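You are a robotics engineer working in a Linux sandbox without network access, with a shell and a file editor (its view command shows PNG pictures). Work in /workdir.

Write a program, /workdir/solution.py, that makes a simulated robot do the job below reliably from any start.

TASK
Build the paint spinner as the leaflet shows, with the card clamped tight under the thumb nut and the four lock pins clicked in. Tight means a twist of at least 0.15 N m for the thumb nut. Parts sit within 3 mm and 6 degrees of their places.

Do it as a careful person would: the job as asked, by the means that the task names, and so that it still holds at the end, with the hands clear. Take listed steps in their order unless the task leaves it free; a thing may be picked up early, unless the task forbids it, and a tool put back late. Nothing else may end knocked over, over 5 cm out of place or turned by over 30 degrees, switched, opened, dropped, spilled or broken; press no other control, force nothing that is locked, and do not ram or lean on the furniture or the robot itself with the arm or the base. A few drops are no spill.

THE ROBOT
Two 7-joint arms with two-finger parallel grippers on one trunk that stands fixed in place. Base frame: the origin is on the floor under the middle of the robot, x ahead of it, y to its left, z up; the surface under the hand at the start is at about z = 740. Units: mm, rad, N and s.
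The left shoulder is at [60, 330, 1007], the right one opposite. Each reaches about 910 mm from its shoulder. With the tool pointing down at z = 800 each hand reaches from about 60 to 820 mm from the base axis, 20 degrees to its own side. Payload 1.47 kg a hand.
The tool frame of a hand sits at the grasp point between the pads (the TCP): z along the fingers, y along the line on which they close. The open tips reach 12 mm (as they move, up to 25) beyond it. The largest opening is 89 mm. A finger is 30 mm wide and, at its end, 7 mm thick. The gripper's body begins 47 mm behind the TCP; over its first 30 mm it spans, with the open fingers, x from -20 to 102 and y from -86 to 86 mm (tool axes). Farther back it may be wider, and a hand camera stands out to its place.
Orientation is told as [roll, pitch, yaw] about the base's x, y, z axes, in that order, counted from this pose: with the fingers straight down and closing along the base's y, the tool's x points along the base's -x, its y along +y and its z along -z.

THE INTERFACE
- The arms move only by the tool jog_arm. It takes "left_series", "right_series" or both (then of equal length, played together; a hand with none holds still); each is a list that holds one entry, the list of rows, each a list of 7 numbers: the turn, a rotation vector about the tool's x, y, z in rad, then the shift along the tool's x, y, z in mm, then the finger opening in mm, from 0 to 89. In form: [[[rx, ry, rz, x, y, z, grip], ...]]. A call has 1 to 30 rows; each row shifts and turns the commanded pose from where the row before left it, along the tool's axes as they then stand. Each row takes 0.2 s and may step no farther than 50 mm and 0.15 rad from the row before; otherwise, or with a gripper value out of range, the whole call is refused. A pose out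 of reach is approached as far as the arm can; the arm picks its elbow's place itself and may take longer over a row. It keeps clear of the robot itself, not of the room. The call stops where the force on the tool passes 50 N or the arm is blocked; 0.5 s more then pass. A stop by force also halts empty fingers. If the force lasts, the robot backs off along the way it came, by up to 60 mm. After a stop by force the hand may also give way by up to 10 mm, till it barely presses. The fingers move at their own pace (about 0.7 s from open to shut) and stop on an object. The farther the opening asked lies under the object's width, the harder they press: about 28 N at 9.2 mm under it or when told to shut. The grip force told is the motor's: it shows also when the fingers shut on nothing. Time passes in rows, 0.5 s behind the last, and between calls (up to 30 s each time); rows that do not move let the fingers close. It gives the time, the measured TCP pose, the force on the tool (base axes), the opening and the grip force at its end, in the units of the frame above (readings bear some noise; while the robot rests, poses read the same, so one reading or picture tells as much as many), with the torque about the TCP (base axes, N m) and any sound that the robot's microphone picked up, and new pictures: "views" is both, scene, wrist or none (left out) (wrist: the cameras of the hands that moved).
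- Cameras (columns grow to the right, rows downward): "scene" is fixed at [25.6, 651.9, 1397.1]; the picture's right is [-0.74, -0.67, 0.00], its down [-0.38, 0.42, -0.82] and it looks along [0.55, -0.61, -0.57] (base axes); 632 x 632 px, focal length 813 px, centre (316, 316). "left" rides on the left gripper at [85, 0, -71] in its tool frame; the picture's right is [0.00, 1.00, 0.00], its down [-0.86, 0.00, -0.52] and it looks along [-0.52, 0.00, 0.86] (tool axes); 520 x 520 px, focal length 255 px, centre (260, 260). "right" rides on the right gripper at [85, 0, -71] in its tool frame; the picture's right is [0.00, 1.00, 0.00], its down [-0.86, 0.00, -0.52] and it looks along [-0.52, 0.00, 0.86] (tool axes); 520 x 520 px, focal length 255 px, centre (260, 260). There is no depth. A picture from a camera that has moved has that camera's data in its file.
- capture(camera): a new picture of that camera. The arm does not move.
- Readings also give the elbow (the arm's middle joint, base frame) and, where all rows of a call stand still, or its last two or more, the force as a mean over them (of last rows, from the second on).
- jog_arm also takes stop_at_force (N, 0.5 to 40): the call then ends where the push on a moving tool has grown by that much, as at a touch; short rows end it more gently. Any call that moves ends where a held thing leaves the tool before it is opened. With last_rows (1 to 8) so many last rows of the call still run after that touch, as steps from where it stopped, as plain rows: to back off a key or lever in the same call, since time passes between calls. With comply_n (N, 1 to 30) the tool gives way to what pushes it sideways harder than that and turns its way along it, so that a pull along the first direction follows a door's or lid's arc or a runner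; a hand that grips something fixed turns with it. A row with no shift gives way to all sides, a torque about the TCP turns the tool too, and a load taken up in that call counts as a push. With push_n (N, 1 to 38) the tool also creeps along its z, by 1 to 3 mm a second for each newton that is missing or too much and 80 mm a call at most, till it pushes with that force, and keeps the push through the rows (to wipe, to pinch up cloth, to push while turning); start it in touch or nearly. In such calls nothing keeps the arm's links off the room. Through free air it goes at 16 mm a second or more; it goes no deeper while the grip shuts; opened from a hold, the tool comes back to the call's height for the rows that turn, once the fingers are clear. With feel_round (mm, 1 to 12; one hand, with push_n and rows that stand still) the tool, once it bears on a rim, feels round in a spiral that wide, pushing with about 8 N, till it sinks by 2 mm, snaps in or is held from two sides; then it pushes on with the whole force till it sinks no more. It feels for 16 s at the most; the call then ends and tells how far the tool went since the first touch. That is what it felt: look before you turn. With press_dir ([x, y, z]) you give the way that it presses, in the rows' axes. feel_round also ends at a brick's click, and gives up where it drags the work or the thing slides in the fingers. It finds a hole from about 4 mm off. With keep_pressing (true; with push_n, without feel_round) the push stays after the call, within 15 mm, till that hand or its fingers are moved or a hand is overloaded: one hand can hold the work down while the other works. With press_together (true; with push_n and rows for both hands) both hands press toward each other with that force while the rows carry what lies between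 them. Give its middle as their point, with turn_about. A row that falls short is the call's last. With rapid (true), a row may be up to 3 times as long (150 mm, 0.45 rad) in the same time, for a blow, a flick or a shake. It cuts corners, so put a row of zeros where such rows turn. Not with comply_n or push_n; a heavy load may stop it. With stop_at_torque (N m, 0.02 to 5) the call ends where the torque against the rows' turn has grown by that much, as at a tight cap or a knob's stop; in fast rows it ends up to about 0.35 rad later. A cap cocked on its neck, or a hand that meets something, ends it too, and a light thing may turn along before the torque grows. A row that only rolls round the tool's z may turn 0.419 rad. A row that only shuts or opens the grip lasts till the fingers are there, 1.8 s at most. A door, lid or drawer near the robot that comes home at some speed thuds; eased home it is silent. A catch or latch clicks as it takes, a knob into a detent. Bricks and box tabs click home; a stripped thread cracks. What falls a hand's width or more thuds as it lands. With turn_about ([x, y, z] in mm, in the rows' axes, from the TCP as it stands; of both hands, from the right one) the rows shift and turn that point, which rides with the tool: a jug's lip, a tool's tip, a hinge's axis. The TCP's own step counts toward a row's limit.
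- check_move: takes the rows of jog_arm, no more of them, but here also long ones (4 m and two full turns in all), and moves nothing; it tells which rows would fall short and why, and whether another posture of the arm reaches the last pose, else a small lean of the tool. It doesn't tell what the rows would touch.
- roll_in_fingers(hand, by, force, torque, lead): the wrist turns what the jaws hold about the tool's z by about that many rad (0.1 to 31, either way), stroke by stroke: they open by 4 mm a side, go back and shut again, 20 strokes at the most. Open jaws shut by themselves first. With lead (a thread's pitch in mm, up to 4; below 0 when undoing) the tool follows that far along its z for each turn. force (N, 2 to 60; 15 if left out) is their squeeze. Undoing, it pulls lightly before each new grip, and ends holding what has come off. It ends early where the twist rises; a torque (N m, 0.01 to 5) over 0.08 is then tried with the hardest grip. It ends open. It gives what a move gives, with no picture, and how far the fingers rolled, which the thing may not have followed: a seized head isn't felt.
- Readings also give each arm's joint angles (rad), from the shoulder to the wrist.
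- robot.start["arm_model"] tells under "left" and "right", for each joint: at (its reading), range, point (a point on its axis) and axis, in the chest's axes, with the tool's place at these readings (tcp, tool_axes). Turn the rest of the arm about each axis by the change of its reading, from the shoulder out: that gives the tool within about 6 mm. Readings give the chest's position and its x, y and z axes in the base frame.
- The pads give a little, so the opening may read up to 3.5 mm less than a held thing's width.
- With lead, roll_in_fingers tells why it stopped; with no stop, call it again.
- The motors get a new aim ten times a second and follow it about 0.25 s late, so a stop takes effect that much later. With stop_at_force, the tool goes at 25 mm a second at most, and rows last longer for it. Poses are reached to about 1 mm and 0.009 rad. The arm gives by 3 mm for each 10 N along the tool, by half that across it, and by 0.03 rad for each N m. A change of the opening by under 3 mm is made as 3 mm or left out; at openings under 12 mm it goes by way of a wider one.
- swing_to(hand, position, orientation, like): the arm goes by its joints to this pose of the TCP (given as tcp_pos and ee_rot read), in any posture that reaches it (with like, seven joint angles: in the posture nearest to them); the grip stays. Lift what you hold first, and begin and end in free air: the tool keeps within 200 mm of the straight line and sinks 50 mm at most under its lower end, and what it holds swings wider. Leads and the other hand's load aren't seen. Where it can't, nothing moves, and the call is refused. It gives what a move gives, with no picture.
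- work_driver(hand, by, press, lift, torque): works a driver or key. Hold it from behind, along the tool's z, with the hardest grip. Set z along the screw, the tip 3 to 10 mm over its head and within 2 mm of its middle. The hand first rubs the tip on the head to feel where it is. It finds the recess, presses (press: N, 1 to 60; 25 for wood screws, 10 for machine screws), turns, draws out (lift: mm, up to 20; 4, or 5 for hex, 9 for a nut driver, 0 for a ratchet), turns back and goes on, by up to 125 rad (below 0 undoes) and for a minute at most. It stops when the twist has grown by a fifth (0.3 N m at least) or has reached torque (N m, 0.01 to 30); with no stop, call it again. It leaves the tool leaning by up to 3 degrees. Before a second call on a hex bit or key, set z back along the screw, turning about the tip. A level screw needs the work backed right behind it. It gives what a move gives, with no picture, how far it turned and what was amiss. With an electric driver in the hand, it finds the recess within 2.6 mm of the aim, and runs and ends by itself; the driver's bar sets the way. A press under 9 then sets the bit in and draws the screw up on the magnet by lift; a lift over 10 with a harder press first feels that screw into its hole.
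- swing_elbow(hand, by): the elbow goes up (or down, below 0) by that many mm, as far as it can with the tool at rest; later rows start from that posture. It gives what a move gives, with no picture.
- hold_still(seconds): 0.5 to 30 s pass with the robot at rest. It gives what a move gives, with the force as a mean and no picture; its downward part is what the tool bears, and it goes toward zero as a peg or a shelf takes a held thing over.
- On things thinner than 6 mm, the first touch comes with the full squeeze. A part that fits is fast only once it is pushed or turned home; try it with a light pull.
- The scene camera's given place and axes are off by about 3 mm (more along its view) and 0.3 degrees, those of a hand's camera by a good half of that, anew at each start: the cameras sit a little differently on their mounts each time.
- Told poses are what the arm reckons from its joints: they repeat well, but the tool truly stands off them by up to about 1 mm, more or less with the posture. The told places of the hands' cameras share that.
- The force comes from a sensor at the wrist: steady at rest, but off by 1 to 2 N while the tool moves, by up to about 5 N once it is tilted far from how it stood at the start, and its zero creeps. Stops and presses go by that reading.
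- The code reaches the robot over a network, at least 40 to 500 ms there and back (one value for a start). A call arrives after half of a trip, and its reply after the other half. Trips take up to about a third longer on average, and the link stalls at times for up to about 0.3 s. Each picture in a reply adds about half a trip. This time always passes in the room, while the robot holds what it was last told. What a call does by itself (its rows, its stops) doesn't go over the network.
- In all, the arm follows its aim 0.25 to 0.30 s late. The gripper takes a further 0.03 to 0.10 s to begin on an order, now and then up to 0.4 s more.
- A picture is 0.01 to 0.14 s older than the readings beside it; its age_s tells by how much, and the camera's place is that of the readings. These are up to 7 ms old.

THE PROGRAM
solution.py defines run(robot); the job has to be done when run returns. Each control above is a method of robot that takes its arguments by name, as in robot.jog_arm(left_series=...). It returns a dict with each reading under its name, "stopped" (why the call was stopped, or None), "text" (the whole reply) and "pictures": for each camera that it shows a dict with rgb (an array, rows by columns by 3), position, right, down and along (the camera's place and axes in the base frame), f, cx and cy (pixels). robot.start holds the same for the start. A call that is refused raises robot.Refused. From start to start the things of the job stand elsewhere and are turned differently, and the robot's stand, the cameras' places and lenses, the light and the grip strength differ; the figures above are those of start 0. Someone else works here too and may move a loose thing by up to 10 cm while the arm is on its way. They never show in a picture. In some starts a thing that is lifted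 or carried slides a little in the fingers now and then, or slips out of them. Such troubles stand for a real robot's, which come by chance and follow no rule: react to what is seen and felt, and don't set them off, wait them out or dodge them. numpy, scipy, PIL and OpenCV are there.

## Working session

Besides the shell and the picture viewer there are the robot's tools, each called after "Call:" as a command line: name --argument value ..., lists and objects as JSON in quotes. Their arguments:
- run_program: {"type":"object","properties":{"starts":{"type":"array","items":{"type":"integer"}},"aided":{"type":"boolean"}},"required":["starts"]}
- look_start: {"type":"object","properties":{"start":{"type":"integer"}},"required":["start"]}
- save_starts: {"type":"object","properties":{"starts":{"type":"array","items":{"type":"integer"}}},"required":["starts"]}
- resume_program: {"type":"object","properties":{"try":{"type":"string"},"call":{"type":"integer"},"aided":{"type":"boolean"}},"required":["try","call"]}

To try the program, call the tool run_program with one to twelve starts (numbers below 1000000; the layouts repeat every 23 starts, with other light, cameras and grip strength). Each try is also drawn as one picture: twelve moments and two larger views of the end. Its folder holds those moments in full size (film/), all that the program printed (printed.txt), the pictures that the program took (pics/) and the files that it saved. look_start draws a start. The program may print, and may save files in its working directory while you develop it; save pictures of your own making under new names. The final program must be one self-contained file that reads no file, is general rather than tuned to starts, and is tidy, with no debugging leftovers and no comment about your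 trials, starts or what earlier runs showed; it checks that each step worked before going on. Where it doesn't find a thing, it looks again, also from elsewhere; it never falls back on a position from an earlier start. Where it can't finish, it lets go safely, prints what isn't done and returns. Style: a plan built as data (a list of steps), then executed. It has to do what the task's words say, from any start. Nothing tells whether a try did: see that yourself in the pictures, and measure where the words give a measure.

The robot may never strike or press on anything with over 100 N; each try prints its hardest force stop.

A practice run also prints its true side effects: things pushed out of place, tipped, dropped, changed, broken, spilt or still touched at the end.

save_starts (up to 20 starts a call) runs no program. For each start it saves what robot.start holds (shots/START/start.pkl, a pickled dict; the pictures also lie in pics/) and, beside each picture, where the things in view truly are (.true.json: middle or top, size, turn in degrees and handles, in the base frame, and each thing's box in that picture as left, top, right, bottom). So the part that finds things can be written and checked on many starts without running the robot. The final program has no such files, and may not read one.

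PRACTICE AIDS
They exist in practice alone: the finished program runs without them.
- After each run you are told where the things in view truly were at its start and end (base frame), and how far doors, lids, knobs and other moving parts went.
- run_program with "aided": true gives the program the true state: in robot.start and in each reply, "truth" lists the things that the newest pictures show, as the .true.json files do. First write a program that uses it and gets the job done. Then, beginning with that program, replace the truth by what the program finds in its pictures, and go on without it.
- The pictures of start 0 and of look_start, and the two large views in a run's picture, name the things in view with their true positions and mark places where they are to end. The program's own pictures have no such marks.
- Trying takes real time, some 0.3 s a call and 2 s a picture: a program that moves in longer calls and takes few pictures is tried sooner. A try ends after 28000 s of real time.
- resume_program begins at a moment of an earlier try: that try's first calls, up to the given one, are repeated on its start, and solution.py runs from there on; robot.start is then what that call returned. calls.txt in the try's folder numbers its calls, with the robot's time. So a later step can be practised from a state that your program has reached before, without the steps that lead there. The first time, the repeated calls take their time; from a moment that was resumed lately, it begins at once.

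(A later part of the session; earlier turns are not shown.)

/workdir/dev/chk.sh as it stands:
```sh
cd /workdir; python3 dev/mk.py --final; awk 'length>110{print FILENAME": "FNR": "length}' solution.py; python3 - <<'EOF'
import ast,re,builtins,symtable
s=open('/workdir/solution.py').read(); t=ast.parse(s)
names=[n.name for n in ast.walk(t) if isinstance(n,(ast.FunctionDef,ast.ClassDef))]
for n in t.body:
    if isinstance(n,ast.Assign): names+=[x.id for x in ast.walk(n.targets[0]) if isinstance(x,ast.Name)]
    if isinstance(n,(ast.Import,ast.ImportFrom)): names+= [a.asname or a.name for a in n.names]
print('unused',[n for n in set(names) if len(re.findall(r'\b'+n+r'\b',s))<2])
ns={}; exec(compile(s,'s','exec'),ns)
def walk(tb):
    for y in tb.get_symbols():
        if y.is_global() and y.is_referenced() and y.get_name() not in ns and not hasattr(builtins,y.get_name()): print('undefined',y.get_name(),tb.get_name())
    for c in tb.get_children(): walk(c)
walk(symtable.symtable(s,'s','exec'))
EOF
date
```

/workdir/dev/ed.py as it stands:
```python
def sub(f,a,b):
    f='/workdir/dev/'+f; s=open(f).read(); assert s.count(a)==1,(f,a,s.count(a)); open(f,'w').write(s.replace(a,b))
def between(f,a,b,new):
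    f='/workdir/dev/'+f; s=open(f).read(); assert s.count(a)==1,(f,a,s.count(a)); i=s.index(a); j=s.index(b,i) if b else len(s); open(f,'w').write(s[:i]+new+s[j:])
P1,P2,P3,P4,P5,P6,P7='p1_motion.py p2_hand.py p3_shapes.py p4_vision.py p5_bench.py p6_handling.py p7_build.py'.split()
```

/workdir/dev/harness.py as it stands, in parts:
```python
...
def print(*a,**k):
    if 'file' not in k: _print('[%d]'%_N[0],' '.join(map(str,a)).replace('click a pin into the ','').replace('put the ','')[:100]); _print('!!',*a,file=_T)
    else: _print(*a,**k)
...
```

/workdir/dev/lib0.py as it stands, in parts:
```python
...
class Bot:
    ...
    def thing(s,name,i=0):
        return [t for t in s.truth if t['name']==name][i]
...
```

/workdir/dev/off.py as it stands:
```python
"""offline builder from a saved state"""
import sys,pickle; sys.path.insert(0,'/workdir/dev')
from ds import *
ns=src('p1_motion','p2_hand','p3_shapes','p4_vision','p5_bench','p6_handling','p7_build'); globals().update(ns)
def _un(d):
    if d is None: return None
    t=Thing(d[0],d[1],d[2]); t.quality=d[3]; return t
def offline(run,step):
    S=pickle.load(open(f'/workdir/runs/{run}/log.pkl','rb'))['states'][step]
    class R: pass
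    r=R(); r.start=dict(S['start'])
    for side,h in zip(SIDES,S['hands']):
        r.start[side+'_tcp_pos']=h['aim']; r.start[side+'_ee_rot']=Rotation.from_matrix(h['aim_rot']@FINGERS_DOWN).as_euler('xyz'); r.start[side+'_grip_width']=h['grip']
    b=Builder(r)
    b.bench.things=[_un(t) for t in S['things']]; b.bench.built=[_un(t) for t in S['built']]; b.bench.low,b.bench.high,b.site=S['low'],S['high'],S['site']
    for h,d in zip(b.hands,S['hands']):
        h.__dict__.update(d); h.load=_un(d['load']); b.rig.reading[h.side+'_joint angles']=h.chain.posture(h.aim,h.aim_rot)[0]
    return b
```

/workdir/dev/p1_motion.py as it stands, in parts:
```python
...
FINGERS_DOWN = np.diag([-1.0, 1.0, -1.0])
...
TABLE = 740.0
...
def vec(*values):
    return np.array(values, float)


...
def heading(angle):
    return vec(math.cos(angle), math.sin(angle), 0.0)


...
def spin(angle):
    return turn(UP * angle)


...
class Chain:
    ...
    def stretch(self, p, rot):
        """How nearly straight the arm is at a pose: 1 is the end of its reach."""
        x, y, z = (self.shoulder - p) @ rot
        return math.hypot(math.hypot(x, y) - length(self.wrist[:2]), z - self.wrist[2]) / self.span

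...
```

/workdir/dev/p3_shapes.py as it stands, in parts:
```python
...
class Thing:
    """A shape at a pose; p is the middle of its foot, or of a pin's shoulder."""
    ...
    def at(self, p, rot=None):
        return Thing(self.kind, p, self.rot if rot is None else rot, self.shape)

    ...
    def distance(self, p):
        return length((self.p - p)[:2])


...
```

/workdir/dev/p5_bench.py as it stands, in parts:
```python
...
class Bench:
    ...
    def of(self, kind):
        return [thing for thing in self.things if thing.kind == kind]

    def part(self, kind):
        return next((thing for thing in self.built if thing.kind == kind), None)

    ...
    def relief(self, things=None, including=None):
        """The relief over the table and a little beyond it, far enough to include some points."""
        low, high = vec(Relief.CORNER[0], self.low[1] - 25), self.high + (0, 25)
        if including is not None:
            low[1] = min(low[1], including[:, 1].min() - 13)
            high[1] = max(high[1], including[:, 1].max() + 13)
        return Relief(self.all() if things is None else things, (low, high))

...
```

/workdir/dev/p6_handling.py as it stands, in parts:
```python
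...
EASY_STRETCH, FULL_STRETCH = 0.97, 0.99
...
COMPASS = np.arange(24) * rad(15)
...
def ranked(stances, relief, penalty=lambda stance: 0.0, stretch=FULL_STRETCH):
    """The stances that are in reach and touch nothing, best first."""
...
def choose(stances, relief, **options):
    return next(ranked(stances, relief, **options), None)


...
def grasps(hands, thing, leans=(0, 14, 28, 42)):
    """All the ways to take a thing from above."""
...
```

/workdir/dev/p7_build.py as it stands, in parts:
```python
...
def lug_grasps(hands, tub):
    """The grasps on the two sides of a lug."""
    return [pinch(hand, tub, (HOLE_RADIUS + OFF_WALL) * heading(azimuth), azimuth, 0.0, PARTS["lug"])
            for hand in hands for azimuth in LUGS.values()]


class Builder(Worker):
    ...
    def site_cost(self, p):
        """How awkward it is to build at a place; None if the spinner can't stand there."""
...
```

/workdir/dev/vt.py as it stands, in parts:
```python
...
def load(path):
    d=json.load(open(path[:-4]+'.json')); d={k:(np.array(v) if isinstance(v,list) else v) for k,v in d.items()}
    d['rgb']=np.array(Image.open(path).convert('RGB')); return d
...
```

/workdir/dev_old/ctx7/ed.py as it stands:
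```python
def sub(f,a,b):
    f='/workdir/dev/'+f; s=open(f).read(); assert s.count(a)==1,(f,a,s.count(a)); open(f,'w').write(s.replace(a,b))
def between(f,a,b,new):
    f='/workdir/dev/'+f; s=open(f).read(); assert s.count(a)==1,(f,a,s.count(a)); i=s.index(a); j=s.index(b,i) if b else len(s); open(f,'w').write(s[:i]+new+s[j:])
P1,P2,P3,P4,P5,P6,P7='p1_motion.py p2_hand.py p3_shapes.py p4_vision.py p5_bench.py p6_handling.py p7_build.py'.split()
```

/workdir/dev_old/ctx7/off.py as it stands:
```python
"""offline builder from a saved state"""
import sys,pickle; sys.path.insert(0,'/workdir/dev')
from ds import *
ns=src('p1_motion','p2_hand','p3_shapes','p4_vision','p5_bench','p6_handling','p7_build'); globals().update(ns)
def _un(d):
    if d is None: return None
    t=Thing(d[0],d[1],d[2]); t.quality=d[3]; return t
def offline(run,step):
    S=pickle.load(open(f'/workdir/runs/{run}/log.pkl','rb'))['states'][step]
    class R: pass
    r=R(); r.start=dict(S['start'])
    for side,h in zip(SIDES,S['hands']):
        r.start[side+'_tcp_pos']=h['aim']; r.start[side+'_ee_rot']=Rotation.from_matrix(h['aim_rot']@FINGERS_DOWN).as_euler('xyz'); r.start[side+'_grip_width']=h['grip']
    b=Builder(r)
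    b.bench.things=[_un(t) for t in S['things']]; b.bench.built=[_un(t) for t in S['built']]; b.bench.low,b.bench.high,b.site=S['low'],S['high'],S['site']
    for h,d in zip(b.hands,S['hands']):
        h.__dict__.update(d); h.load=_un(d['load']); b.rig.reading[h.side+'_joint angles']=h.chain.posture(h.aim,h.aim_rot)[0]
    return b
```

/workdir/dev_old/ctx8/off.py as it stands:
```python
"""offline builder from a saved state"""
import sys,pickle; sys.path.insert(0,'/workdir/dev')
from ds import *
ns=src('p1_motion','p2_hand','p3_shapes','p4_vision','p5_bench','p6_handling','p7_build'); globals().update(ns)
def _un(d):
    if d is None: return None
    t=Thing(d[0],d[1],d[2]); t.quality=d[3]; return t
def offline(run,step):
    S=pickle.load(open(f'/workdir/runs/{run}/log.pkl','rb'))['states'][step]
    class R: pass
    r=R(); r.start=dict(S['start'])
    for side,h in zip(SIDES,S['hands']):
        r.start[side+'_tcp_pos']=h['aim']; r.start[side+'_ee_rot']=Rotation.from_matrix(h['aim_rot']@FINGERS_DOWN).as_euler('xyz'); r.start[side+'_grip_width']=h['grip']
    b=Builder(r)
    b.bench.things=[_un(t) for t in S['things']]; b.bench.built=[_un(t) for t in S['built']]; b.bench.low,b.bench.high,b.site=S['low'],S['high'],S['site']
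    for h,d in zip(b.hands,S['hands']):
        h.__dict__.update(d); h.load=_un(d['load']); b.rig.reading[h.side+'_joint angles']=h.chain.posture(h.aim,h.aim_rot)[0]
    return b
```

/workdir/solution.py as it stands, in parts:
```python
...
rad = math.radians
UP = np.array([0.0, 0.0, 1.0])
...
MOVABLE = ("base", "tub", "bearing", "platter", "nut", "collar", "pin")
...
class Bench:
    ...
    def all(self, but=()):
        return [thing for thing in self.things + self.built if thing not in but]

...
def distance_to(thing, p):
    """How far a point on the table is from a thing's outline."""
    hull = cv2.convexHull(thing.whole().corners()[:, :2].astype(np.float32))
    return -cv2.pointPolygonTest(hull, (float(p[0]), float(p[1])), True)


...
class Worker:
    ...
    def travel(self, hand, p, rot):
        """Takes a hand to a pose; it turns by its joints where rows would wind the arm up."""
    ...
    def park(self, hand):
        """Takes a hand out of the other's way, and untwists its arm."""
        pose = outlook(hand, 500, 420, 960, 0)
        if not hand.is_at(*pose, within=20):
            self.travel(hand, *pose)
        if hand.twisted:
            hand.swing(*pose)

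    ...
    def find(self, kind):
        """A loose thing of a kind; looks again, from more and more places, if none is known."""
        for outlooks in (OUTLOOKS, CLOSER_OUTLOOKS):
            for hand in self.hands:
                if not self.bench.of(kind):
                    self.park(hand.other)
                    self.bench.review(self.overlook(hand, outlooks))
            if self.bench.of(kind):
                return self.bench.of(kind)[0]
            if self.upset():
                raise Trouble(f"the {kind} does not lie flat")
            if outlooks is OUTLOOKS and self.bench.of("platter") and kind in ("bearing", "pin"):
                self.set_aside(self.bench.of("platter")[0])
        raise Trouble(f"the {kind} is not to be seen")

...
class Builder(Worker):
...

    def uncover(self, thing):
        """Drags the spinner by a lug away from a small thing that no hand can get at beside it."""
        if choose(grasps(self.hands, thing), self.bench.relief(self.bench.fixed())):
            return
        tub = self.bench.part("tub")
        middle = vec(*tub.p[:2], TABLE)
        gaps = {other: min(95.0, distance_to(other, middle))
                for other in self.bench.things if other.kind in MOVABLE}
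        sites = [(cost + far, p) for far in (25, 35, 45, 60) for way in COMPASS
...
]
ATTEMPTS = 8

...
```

```bash
cd /workdir && cat > dev/t_perch3.py <<'EOF'
import sys; sys.path.insert(0,'/workdir/dev')
from off import *
np.set_printoptions(precision=1,suppress=True)
for name in ('061_start119','061_start77'):
    L=pickle.load(open(f'/workdir/runs/{name}/log.pkl','rb'))
    print(name,sorted(L['states']))
    b=offline(name,15 if name.endswith('119') else 14)
    for h in b.hands: h.load=None
    if not b.bench.of('pin'): b.bench.things.append(Thing('pin',vec(560,26,762.6),spin(1.0)))
    print([(t.kind,t.p,round(math.degrees(t.yaw))) for t in b.bench.things])
    tub=b.bench.part('tub'); middle=vec(*tub.p[:2],TABLE); thing=b.bench.of('pin')[0]
    print('tub',tub.p,'dist',thing.distance(tub.p),'grasp',bool(choose(grasps(b.hands,thing),b.bench.relief(b.bench.fixed()))))
    for far in (12,18,25,35,45,60):
        row=[]
        for way in COMPASS:
            p=middle+far*heading(way)
            st=max(hand.chain.stretch(p+vec(l,l*hand.outward,100),FINGERS_DOWN) for hand in b.hands for l in (0,63))
            if thing.distance(p)>thing.distance(middle)+6:
                d=p-middle
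                moved=[t.at(t.p+d) for t in b.bench.built]
                fixed=[t for t in b.bench.fixed() if t not in b.bench.built]
                ok=bool(choose(grasps(b.hands,thing),b.bench.relief(fixed+moved)))
                c=b.site_cost(p)
                row.append('%d:r%.0f s%.3f c%s %s'%(math.degrees(way)+.5,thing.distance(p),st,None if c is None else round(c),'OK' if ok else '-'))
        print(far,' | '.join(row))
    print('lug',[(s.hand.side,s.p,round(s.hand.chain.stretch(s.p,s.rot),3)) for s in ranked(lug_grasps(b.hands,tub),b.bench.relief(),stretch=EASY_STRETCH)])
EOF
timeout 500 python3 dev/t_perch3.py; grep -n "uncover" runs/061_start75/trace.txt runs/061_start93/trace.txt| cut -c1-230
```

```text
061_start119 [0, 1, 2, 3, 4, 5, 6, 7, 8, 9, 10, 11, 12, 13, 14, 15]
[('leaflet', array([962.7, -48.1, 740. ]), -2), ('card rest', array([ 494. , -175.4,  740. ]), 0), ('pin holder', array([554.3,  -0.1, 740. ]), -90), ('platter rest', array([555.1, 175.2, 740. ]), 0), ('pin', array([559.1,   8.8, 762.6]), -46)]
tub [645.1  -0.1 762. ] dist 86.49721927476696 grasp False
12 0:r98 s0.988 c56 OK | 15:r98 s0.989 c57 OK | 30:r96 s0.989 c57 OK | 45:r95 s0.988 c56 OK | 300:r94 s0.985 c54 OK | 315:r96 s0.988 c56 OK | 330:r98 s0.989 c57 OK | 345:r98 s0.989 c57 OK
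18 0:r104 s0.997 cNone OK | 15:r104 s0.998 cNone OK | 30:r102 s0.998 cNone OK | 45:r99 s0.996 cNone OK | 60:r95 s0.993 cNone OK | 285:r94 s0.988 c57 OK | 300:r98 s0.993 cNone OK | 315:r101 s0.996 cNone OK | 330:r103 s0.998 cNone OK | 345:r104 s0.998 cNone OK
25 0:r111 s1.006 cNone OK | 15:r110 s1.009 cNone OK | 30:r108 s1.009 cNone OK | 45:r104 s1.006 cNone OK | 60:r99 s1.002 cNone OK | 75:r94 s0.995 cNone OK | 285:r98 s0.994 cNone OK | 300:r103 s1.001 cNone OK | 315:r107 s1.006 cNone OK | 330:r110 s1.009 cNone OK | 345:r111 s1.009 cNone OK
35 0:r121 s1.021 cNone OK | 15:r120 s1.024 cNone OK | 30:r117 s1.024 cNone OK | 45:r112 s1.021 cNone OK | 60:r106 s1.014 cNone OK | 75:r98 s1.004 cNone OK | 270:r97 s0.992 cNone - | 285:r104 s1.004 cNone OK | 300:r111 s1.014 cNone OK | 315:r116 s1.020 cNone OK | 330:r119 s1.024 cNone OK | 345:r121 s1.024 cNone OK
45 0:r131 s1.035 cNone OK | 15:r130 s1.039 cNone OK | 30:r126 s1.039 cNone OK | 45:r120 s1.035 cNone OK | 60:r113 s1.026 cNone OK | 75:r104 s1.014 cNone OK | 90:r93 s0.999 cNone - | 270:r102 s0.999 cNone OK | 285:r111 s1.014 cNone OK | 300:r119 s1.026 cNone OK | 315:r125 s1.035 cNone OK | 330:r129 s1.039 cNone OK | 345:r131 s1.039 cNone OK
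60 0:r146 s1.056 cNone OK | 15:r144 s1.062 cNone OK | 30:r140 s1.062 cNone OK | 45:r133 s1.056 cNone OK | 60:r124 s1.045 cNone OK | 75:r113 s1.029 cNone OK | 90:r100 s1.009 cNone OK | 255:r97 s0.986 cNone OK | 270:r110 s1.009 cNone OK | 285:r122 s1.029 cNone OK | 300:r131 s1.045 cNone OK | 315:r138 s1.056 cNone OK | 330:r143 s1.062 cNone OK | 345:r146 s1.062 cNone OK
lug [('right', array([582.4, -63.1, 810. ]), 0.791), ('left', array([582.1,  62.6, 810. ]), 0.79), ('left', array([582.4, -63.1, 810. ]), 0.893), ('right', array([582.1,  62.6, 810. ]), 0.893), ('left', array([707.8,  63. , 810. ]), 0.965)]
061_start77 [0, 1, 2, 3, 4, 5, 6, 7, 8, 9, 10, 11, 12, 13, 14, 15, 16]
[('leaflet', array([1012.4,    9.4,  740. ]), -1), ('card rest', array([ 522.4, -137.7,  740. ]), 0), ('pin holder', array([555.6,  47.2, 740. ]), -90), ('platter rest', array([554.8, 225.1, 740. ]), 0), ('pin', array([560. ,  26. , 762.6]), 57)]
tub [638.6  -1.1 762. ] dist 83.12820121284504 grasp False
12 0:r95 s0.979 c47 OK | 15:r93 s0.980 c47 OK | 30:r91 s0.980 c48 OK | 285:r90 s0.974 c45 - | 300:r93 s0.977 c47 - | 315:r94 s0.979 c48 - | 330:r95 s0.980 c49 - | 345:r95 s0.980 c48 -
18 0:r100 s0.988 c55 OK | 15:r99 s0.989 c57 OK | 30:r96 s0.989 c57 OK | 45:r92 s0.987 c56 OK | 270:r91 s0.973 cNone - | 285:r94 s0.979 c50 - | 300:r97 s0.984 c53 OK | 315:r100 s0.988 c57 OK | 330:r101 s0.990 c58 OK | 345:r101 s0.989 c58 OK
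25 0:r107 s0.998 cNone OK | 15:r105 s0.999 cNone OK | 30:r101 s0.999 cNone OK | 45:r97 s0.997 cNone OK | 60:r91 s0.992 cNone OK | 270:r94 s0.978 cNone - | 285:r99 s0.986 c57 OK | 300:r103 s0.993 cNone OK | 315:r106 s0.998 cNone OK | 330:r108 s1.000 cNone OK | 345:r108 s1.000 cNone OK
35 0:r117 s1.012 cNone OK | 15:r114 s1.015 cNone OK | 30:r109 s1.015 cNone OK | 45:r103 s1.011 cNone OK | 60:r96 s1.004 cNone OK | 255:r92 s0.971 cNone OK | 270:r100 s0.984 c59 OK | 285:r107 s0.996 cNone OK | 300:r112 s1.005 cNone OK | 315:r116 s1.012 cNone OK | 330:r118 s1.015 cNone OK | 345:r118 s1.015 cNone OK
45 0:r127 s1.026 cNone OK | 15:r123 s1.030 cNone OK | 30:r118 s1.030 cNone OK | 45:r111 s1.025 cNone OK | 60:r102 s1.017 cNone OK | 75:r92 s1.005 cNone - | 255:r97 s0.974 cNone OK | 270:r107 s0.991 cNone OK | 285:r115 s1.006 cNone OK | 300:r121 s1.018 cNone OK | 315:r125 s1.026 cNone OK | 330:r128 s1.031 cNone OK | 345:r128 s1.030 cNone OK
60 0:r141 s1.047 cNone OK | 15:r137 s1.052 cNone OK | 30:r131 s1.052 cNone OK | 45:r122 s1.047 cNone OK | 60:r111 s1.036 cNone OK | 75:r99 s1.020 cNone OK | 240:r93 s0.954 cNone - | 255:r106 s0.978 cNone OK | 270:r117 s1.001 cNone OK | 285:r127 s1.021 cNone OK | 300:r134 s1.037 cNone OK | 315:r140 s1.048 cNone OK | 330:r142 s1.053 cNone OK | 345:r143 s1.053 cNone OK
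lug [('right', array([576. , -64.3, 810. ]), 0.781), ('left', array([575.4,  61.5, 810. ]), 0.782), ('right', array([575.4,  61.5, 810. ]), 0.884), ('left', array([576. , -64.3, 810. ]), 0.887), ('left', array([701.2,  62. , 810. ]), 0.957), ('right', array([701.7, -63.7, 810. ]), 0.957)]
runs/061_start75/trace.txt:951:   689 1315s r uncover>travel>follow p[660.4 -90.9 856.2] w36.0 F[0.5 0.6 0. ] T[-0.07  0.07  0.02] q[ 0.3  0.7  0.1  1.4 -0.1  1.1  1.2] 
runs/061_start75/trace.txt:954:   692 1319s r _unc>uncover>settle p[661.6 -92.6 835.1] w36.0 F[0.3 0.4 0. ] T[-0.05  0.05  0.  ] q[ 0.3  0.7  0.1  1.4 -0.1  1.   1.2] 
runs/061_start75/trace.txt:955:   693 1322s r _unc>uncover>shift p[660.9 -92.1 809.5] w36.0 F[ 0.2  0.5 -0.1] T[-0.07  0.04  0.02] q[ 0.3  0.8  0.1  1.4 -0.1  1.   1.2] 
runs/061_start75/trace.txt:956:   694 1324s r _unc>uncover>set_grip p[660.7 -91.7 809.5] w22.1 F[-1.   2.7  0.1] T[-0.08  0.06 -0.05] q[ 0.3  0.8  0.1  1.4 -0.1  1.   1.2] 
runs/061_start75/trace.txt:957:   695 1327s r _unc>uncover>shift p[689.4 -77.7 809.2] w23.2 F[-5.6 -3.   2.2] T[-0.12  0.2   0.35] q[ 0.3  0.9  0.1  1.1 -0.1  1.1  1.2] 
runs/061_start75/trace.txt:958:   696 1329s r _unc>uncover>set_grip p[689.4 -78.  809.3] w35.5 F[ 0.3  0.5 -0.1] T[-0.07  0.05  0.01] q[ 0.3  0.9  0.1  1.1 -0.1  1.1  1.2] 
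runs/061_start75/trace.txt:959:   697 1331s r _unc>uncover>shift p[690.7 -74.9 854.3] w35.5 F[ 0.4  0.6 -0.2] T[-0.08  0.06  0.01] q[ 0.3  0.9  0.1  1.1 -0.1  1.2  1.2] 
runs/061_start93/trace.txt:945:   680 1021s r uncover>travel>follow p[ 652.4 -112.2  855.4] w36.0 F[ 0.1 -0.4 -0.3] T[0.06 0.02 0.  ] q[ 0.2  0.7  0.3  1.4 -0.2  1.1  1.2] 
runs/061_start93/trace.txt:948:   683 1023s r _unc>uncover>settle p[ 654.8 -110.8  835.4] w36.0 F[ 0.2 -0.5 -0.5] T[ 0.1   0.03 -0.02] q[ 0.2  0.7  0.3  1.4 -0.2  1.   1.3] 
runs/061_start93/trace.txt:949:   684 1024s r _unc>uncover>settle p[ 654.6 -111.   835.2] w36.0 F[ 0.1 -0.4 -0.6] T[ 0.07  0.02 -0.01] q[ 0.2  0.7  0.3  1.4 -0.2  1.   1.3] 
runs/061_start93/trace.txt:950:   685 1026s r _unc>uncover>shift p[ 654.9 -111.1  809.5] w36.0 F[ 0.  -0.3 -0.9] T[0.05 0.   0.01] q[ 0.2  0.7  0.3  1.5 -0.2  1.   1.3] 
runs/061_start93/trace.txt:951:   686 1028s r _unc>uncover>set_grip p[ 654.8 -111.3  809.1] w22.3 F[-0.3 -0.6 -0.9] T[ 0.1  -0.04  0.01] q[ 0.2  0.7  0.3  1.5 -0.2  1.   1.3] 
runs/061_start93/trace.txt:952:   687 1031s r _unc>uncover>shift p[678.9 -90.7 809.1] w23.5 F[-3.  -4.9  0. ] T[-0.04  0.02  0.36] q[ 0.2  0.9  0.2  1.3 -0.2  1.1  1.3] 
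runs/061_start93/trace.txt:953:   688 1032s r _unc>uncover>set_grip p[678.9 -90.9 809.2] w36.0 F[-0.4 -0.2 -0.7] T[ 0.04 -0.06  0.  ] q[ 0.2  0.9  0.2  1.3 -0.2  1.1  1.3] 
runs/061_start93/trace.txt:954:   689 1034s r _unc>uncover>shift p[679.3 -86.8 854.7] w36.0 F[ 0.  -0.1 -0.8] T[ 0.03  0.   -0.01] q[ 0.2  0.8  0.2  1.2 -0.2  1.2  1.3] 
```

```bash
cd /workdir && cat > dev/_e.py <<'EOF'
from ed import *
between(P7,'    def uncover(self, thing):','        self.park(hand.other)\n        hand.grip = stance.opening\n        self.travel(hand, stance.p + 45 * UP, stance.rot)','''    def drag_for(self, thing):
        """The handiest shift of the spinner that lets a hand get at a thing; None if none is of use."""
        def frees(drag):
            fixed = [other.at(other.p + drag * (other in self.bench.built)) for other in self.bench.fixed()]
            return choose(grasps(self.hands, thing), self.bench.relief(fixed)) is not None

        if frees(np.zeros(3)):
            return None
        middle = vec(*self.bench.part("tub").p[:2], TABLE)
        gaps = {other: min(95.0, distance_to(other, middle))
                for other in self.bench.things if other.kind in MOVABLE}
        drags = [(cost + far + 4 * max(0.0, 102 - thing.distance(p)), p - middle)
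                 for far in (12, 18, 25, 35, 45, 60) for way in COMPASS
                 if thing.distance(p := middle + far * heading(way)) > thing.distance(middle) + 8
                 and all(distance_to(other, p) > gap for other, gap in gaps.items())
                 and (cost := self.site_cost(p)) is not None]
        return next((drag for _, drag in sorted(drags, key=lambda pair: pair[0])[:40] if frees(drag)), None)

    def uncover(self, thing):
        """Drags the spinner by a lug away from a small thing that no hand can get at beside it."""
        tub, drag = self.bench.part("tub"), self.drag_for(thing)
        if drag is None:
            return
        stance = choose(lug_grasps(self.hands, tub), self.bench.relief(), stretch=EASY_STRETCH)
        if not stance:
            return
        hand = stance.hand
''')
sub(P7,"ATTEMPTS = 8","ATTEMPTS = 10")
EOF
(cd dev && python3 _e.py) && sh dev/chk.sh && diff final_v2.py solution.py; cat > dev/t_perch4.py <<'EOF'
import sys,time; sys.path.insert(0,'/workdir/dev')
from off import *
np.set_printoptions(precision=1,suppress=True)
for name,step,xy in (('061_start119',15,(559.1,8.8)),('061_start77',14,(560,26)),('061_start113',14,(465,9)),('061_start75',14,(514.6,-36)),('061_start91',14,(512,9)),('061_start93',14,(508.4,-72))):
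    b=offline(name,step)
    for h in b.hands: h.load=None
    b.bench.things=[t for t in b.bench.things if t.kind!='pin']
    out=[]; t0=time.time()
    for yaw in range(-46,314,45):
        pin=Thing('pin',vec(*xy,762.6),spin(rad(yaw))); b.bench.things.append(pin)
        free=bool(choose(grasps(b.hands,pin),b.bench.relief(b.bench.fixed())))
        d=b.drag_for(pin); out.append('free' if free else 'STUCK' if d is None else str(d[:2]))
        assert not (free and d is not None)
        b.bench.things.remove(pin)
    print(name,out,'%.1fs'%(time.time()-t0))
EOF
timeout 300 python3 dev/t_perch4.py
```

```text
2379 lines
unused []
undefined i top
undefined solid top
undefined flat top
undefined upset top
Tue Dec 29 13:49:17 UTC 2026
2247,2252c2247,2255
<     def uncover(self, thing):
<         """Drags the spinner by a lug away from a small thing that no hand can get at beside it."""
<         if choose(grasps(self.hands, thing), self.bench.relief(self.bench.fixed())):
<             return
<         tub = self.bench.part("tub")
<         middle = vec(*tub.p[:2], TABLE)
---
>     def drag_for(self, thing):
>         """The handiest shift of the spinner that lets a hand get at a thing; None if none is of use."""
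>         def frees(drag):
>             fixed = [other.at(other.p + drag * (other in self.bench.built)) for other in self.bench.fixed()]
>             return choose(grasps(self.hands, thing), self.bench.relief(fixed)) is not None
> 
>         if frees(np.zeros(3)):
>             return None
>         middle = vec(*self.bench.part("tub").p[:2], TABLE)
2255,2256c2258,2260
<         sites = [(cost + far, p) for far in (25, 35, 45, 60) for way in COMPASS
<                  if thing.distance(p := middle + far * heading(way)) > 102
---
>         drags = [(cost + far + 4 * max(0.0, 102 - thing.distance(p)), p - middle)
>                  for far in (12, 18, 25, 35, 45, 60) for way in COMPASS
>                  if thing.distance(p := middle + far * heading(way)) > thing.distance(middle) + 8
2258a2263,2269
>         return next((drag for _, drag in sorted(drags, key=lambda pair: pair[0])[:40] if frees(drag)), None)
> 
>     def uncover(self, thing):
>         """Drags the spinner by a lug away from a small thing that no hand can get at beside it."""
>         tub, drag = self.bench.part("tub"), self.drag_for(thing)
>         if drag is None:
>             return
2260c2271
<         if not sites or not stance:
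---
>         if not stance:
2262c2273
<         hand, drag = stance.hand, min(sites, key=lambda site: site[0])[1] - middle
---
>         hand = stance.hand
2301c2312
<                 if tub and 60 < thing.distance(tub.p) < 110 and thing.p[2] < TABLE + 10:
---
>                 if tub and 60 < thing.distance(tub.p) < 110 and thing.p[2] < TABLE + 35:
2347c2358
< ATTEMPTS = 8
---
> ATTEMPTS = 10
061_start119 ['[12.  0.]', 'free', '[12.  0.]', 'free', '[12.  0.]', 'free', '[12.  0.]', 'free'] 1.4s
061_start77 ['[17.4 -4.7]', 'free', '[17.4 -4.7]', 'free', '[17.4 -4.7]', '[17.4 -4.7]', '[17.4 -4.7]', 'free'] 1.4s
061_start113 ['[35.  0.]', 'free', '[35.  0.]', 'free', '[35.  0.]', 'free', '[35.  0.]', 'free'] 1.5s
061_start75 ['[30.3 17.5]', 'free', '[33.8  9.1]', 'free', '[31.8 31.8]', '[31.8 31.8]', '[31.8 31.8]', 'free'] 1.5s
061_start91 ['[18.  0.]', 'free', '[18.  0.]', 'free', '[18.  0.]', 'free', '[18.  0.]', 'free'] 1.5s
061_start93 ['[17.5 30.3]', 'free', '[24.7 24.7]', 'free', '[24.7 24.7]', '[30.3 17.5]', '[30.3 17.5]', 'free'] 1.5s
```

```bash
cd /workdir && cp solution.py final_v3.py && grep -c "HARNESS\|open(" solution.py; tail -12 solution.py
```

```text
0
            return True
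    return False


def run(robot):
    builder = Builder(robot)
    for index, step in enumerate(PLAN):
        if not carry_out(builder, step):
            builder.give_up()
            print("Not done:", "; ".join(step.name for step in PLAN[index:]))
            return
    print("The paint spinner is built.")
```

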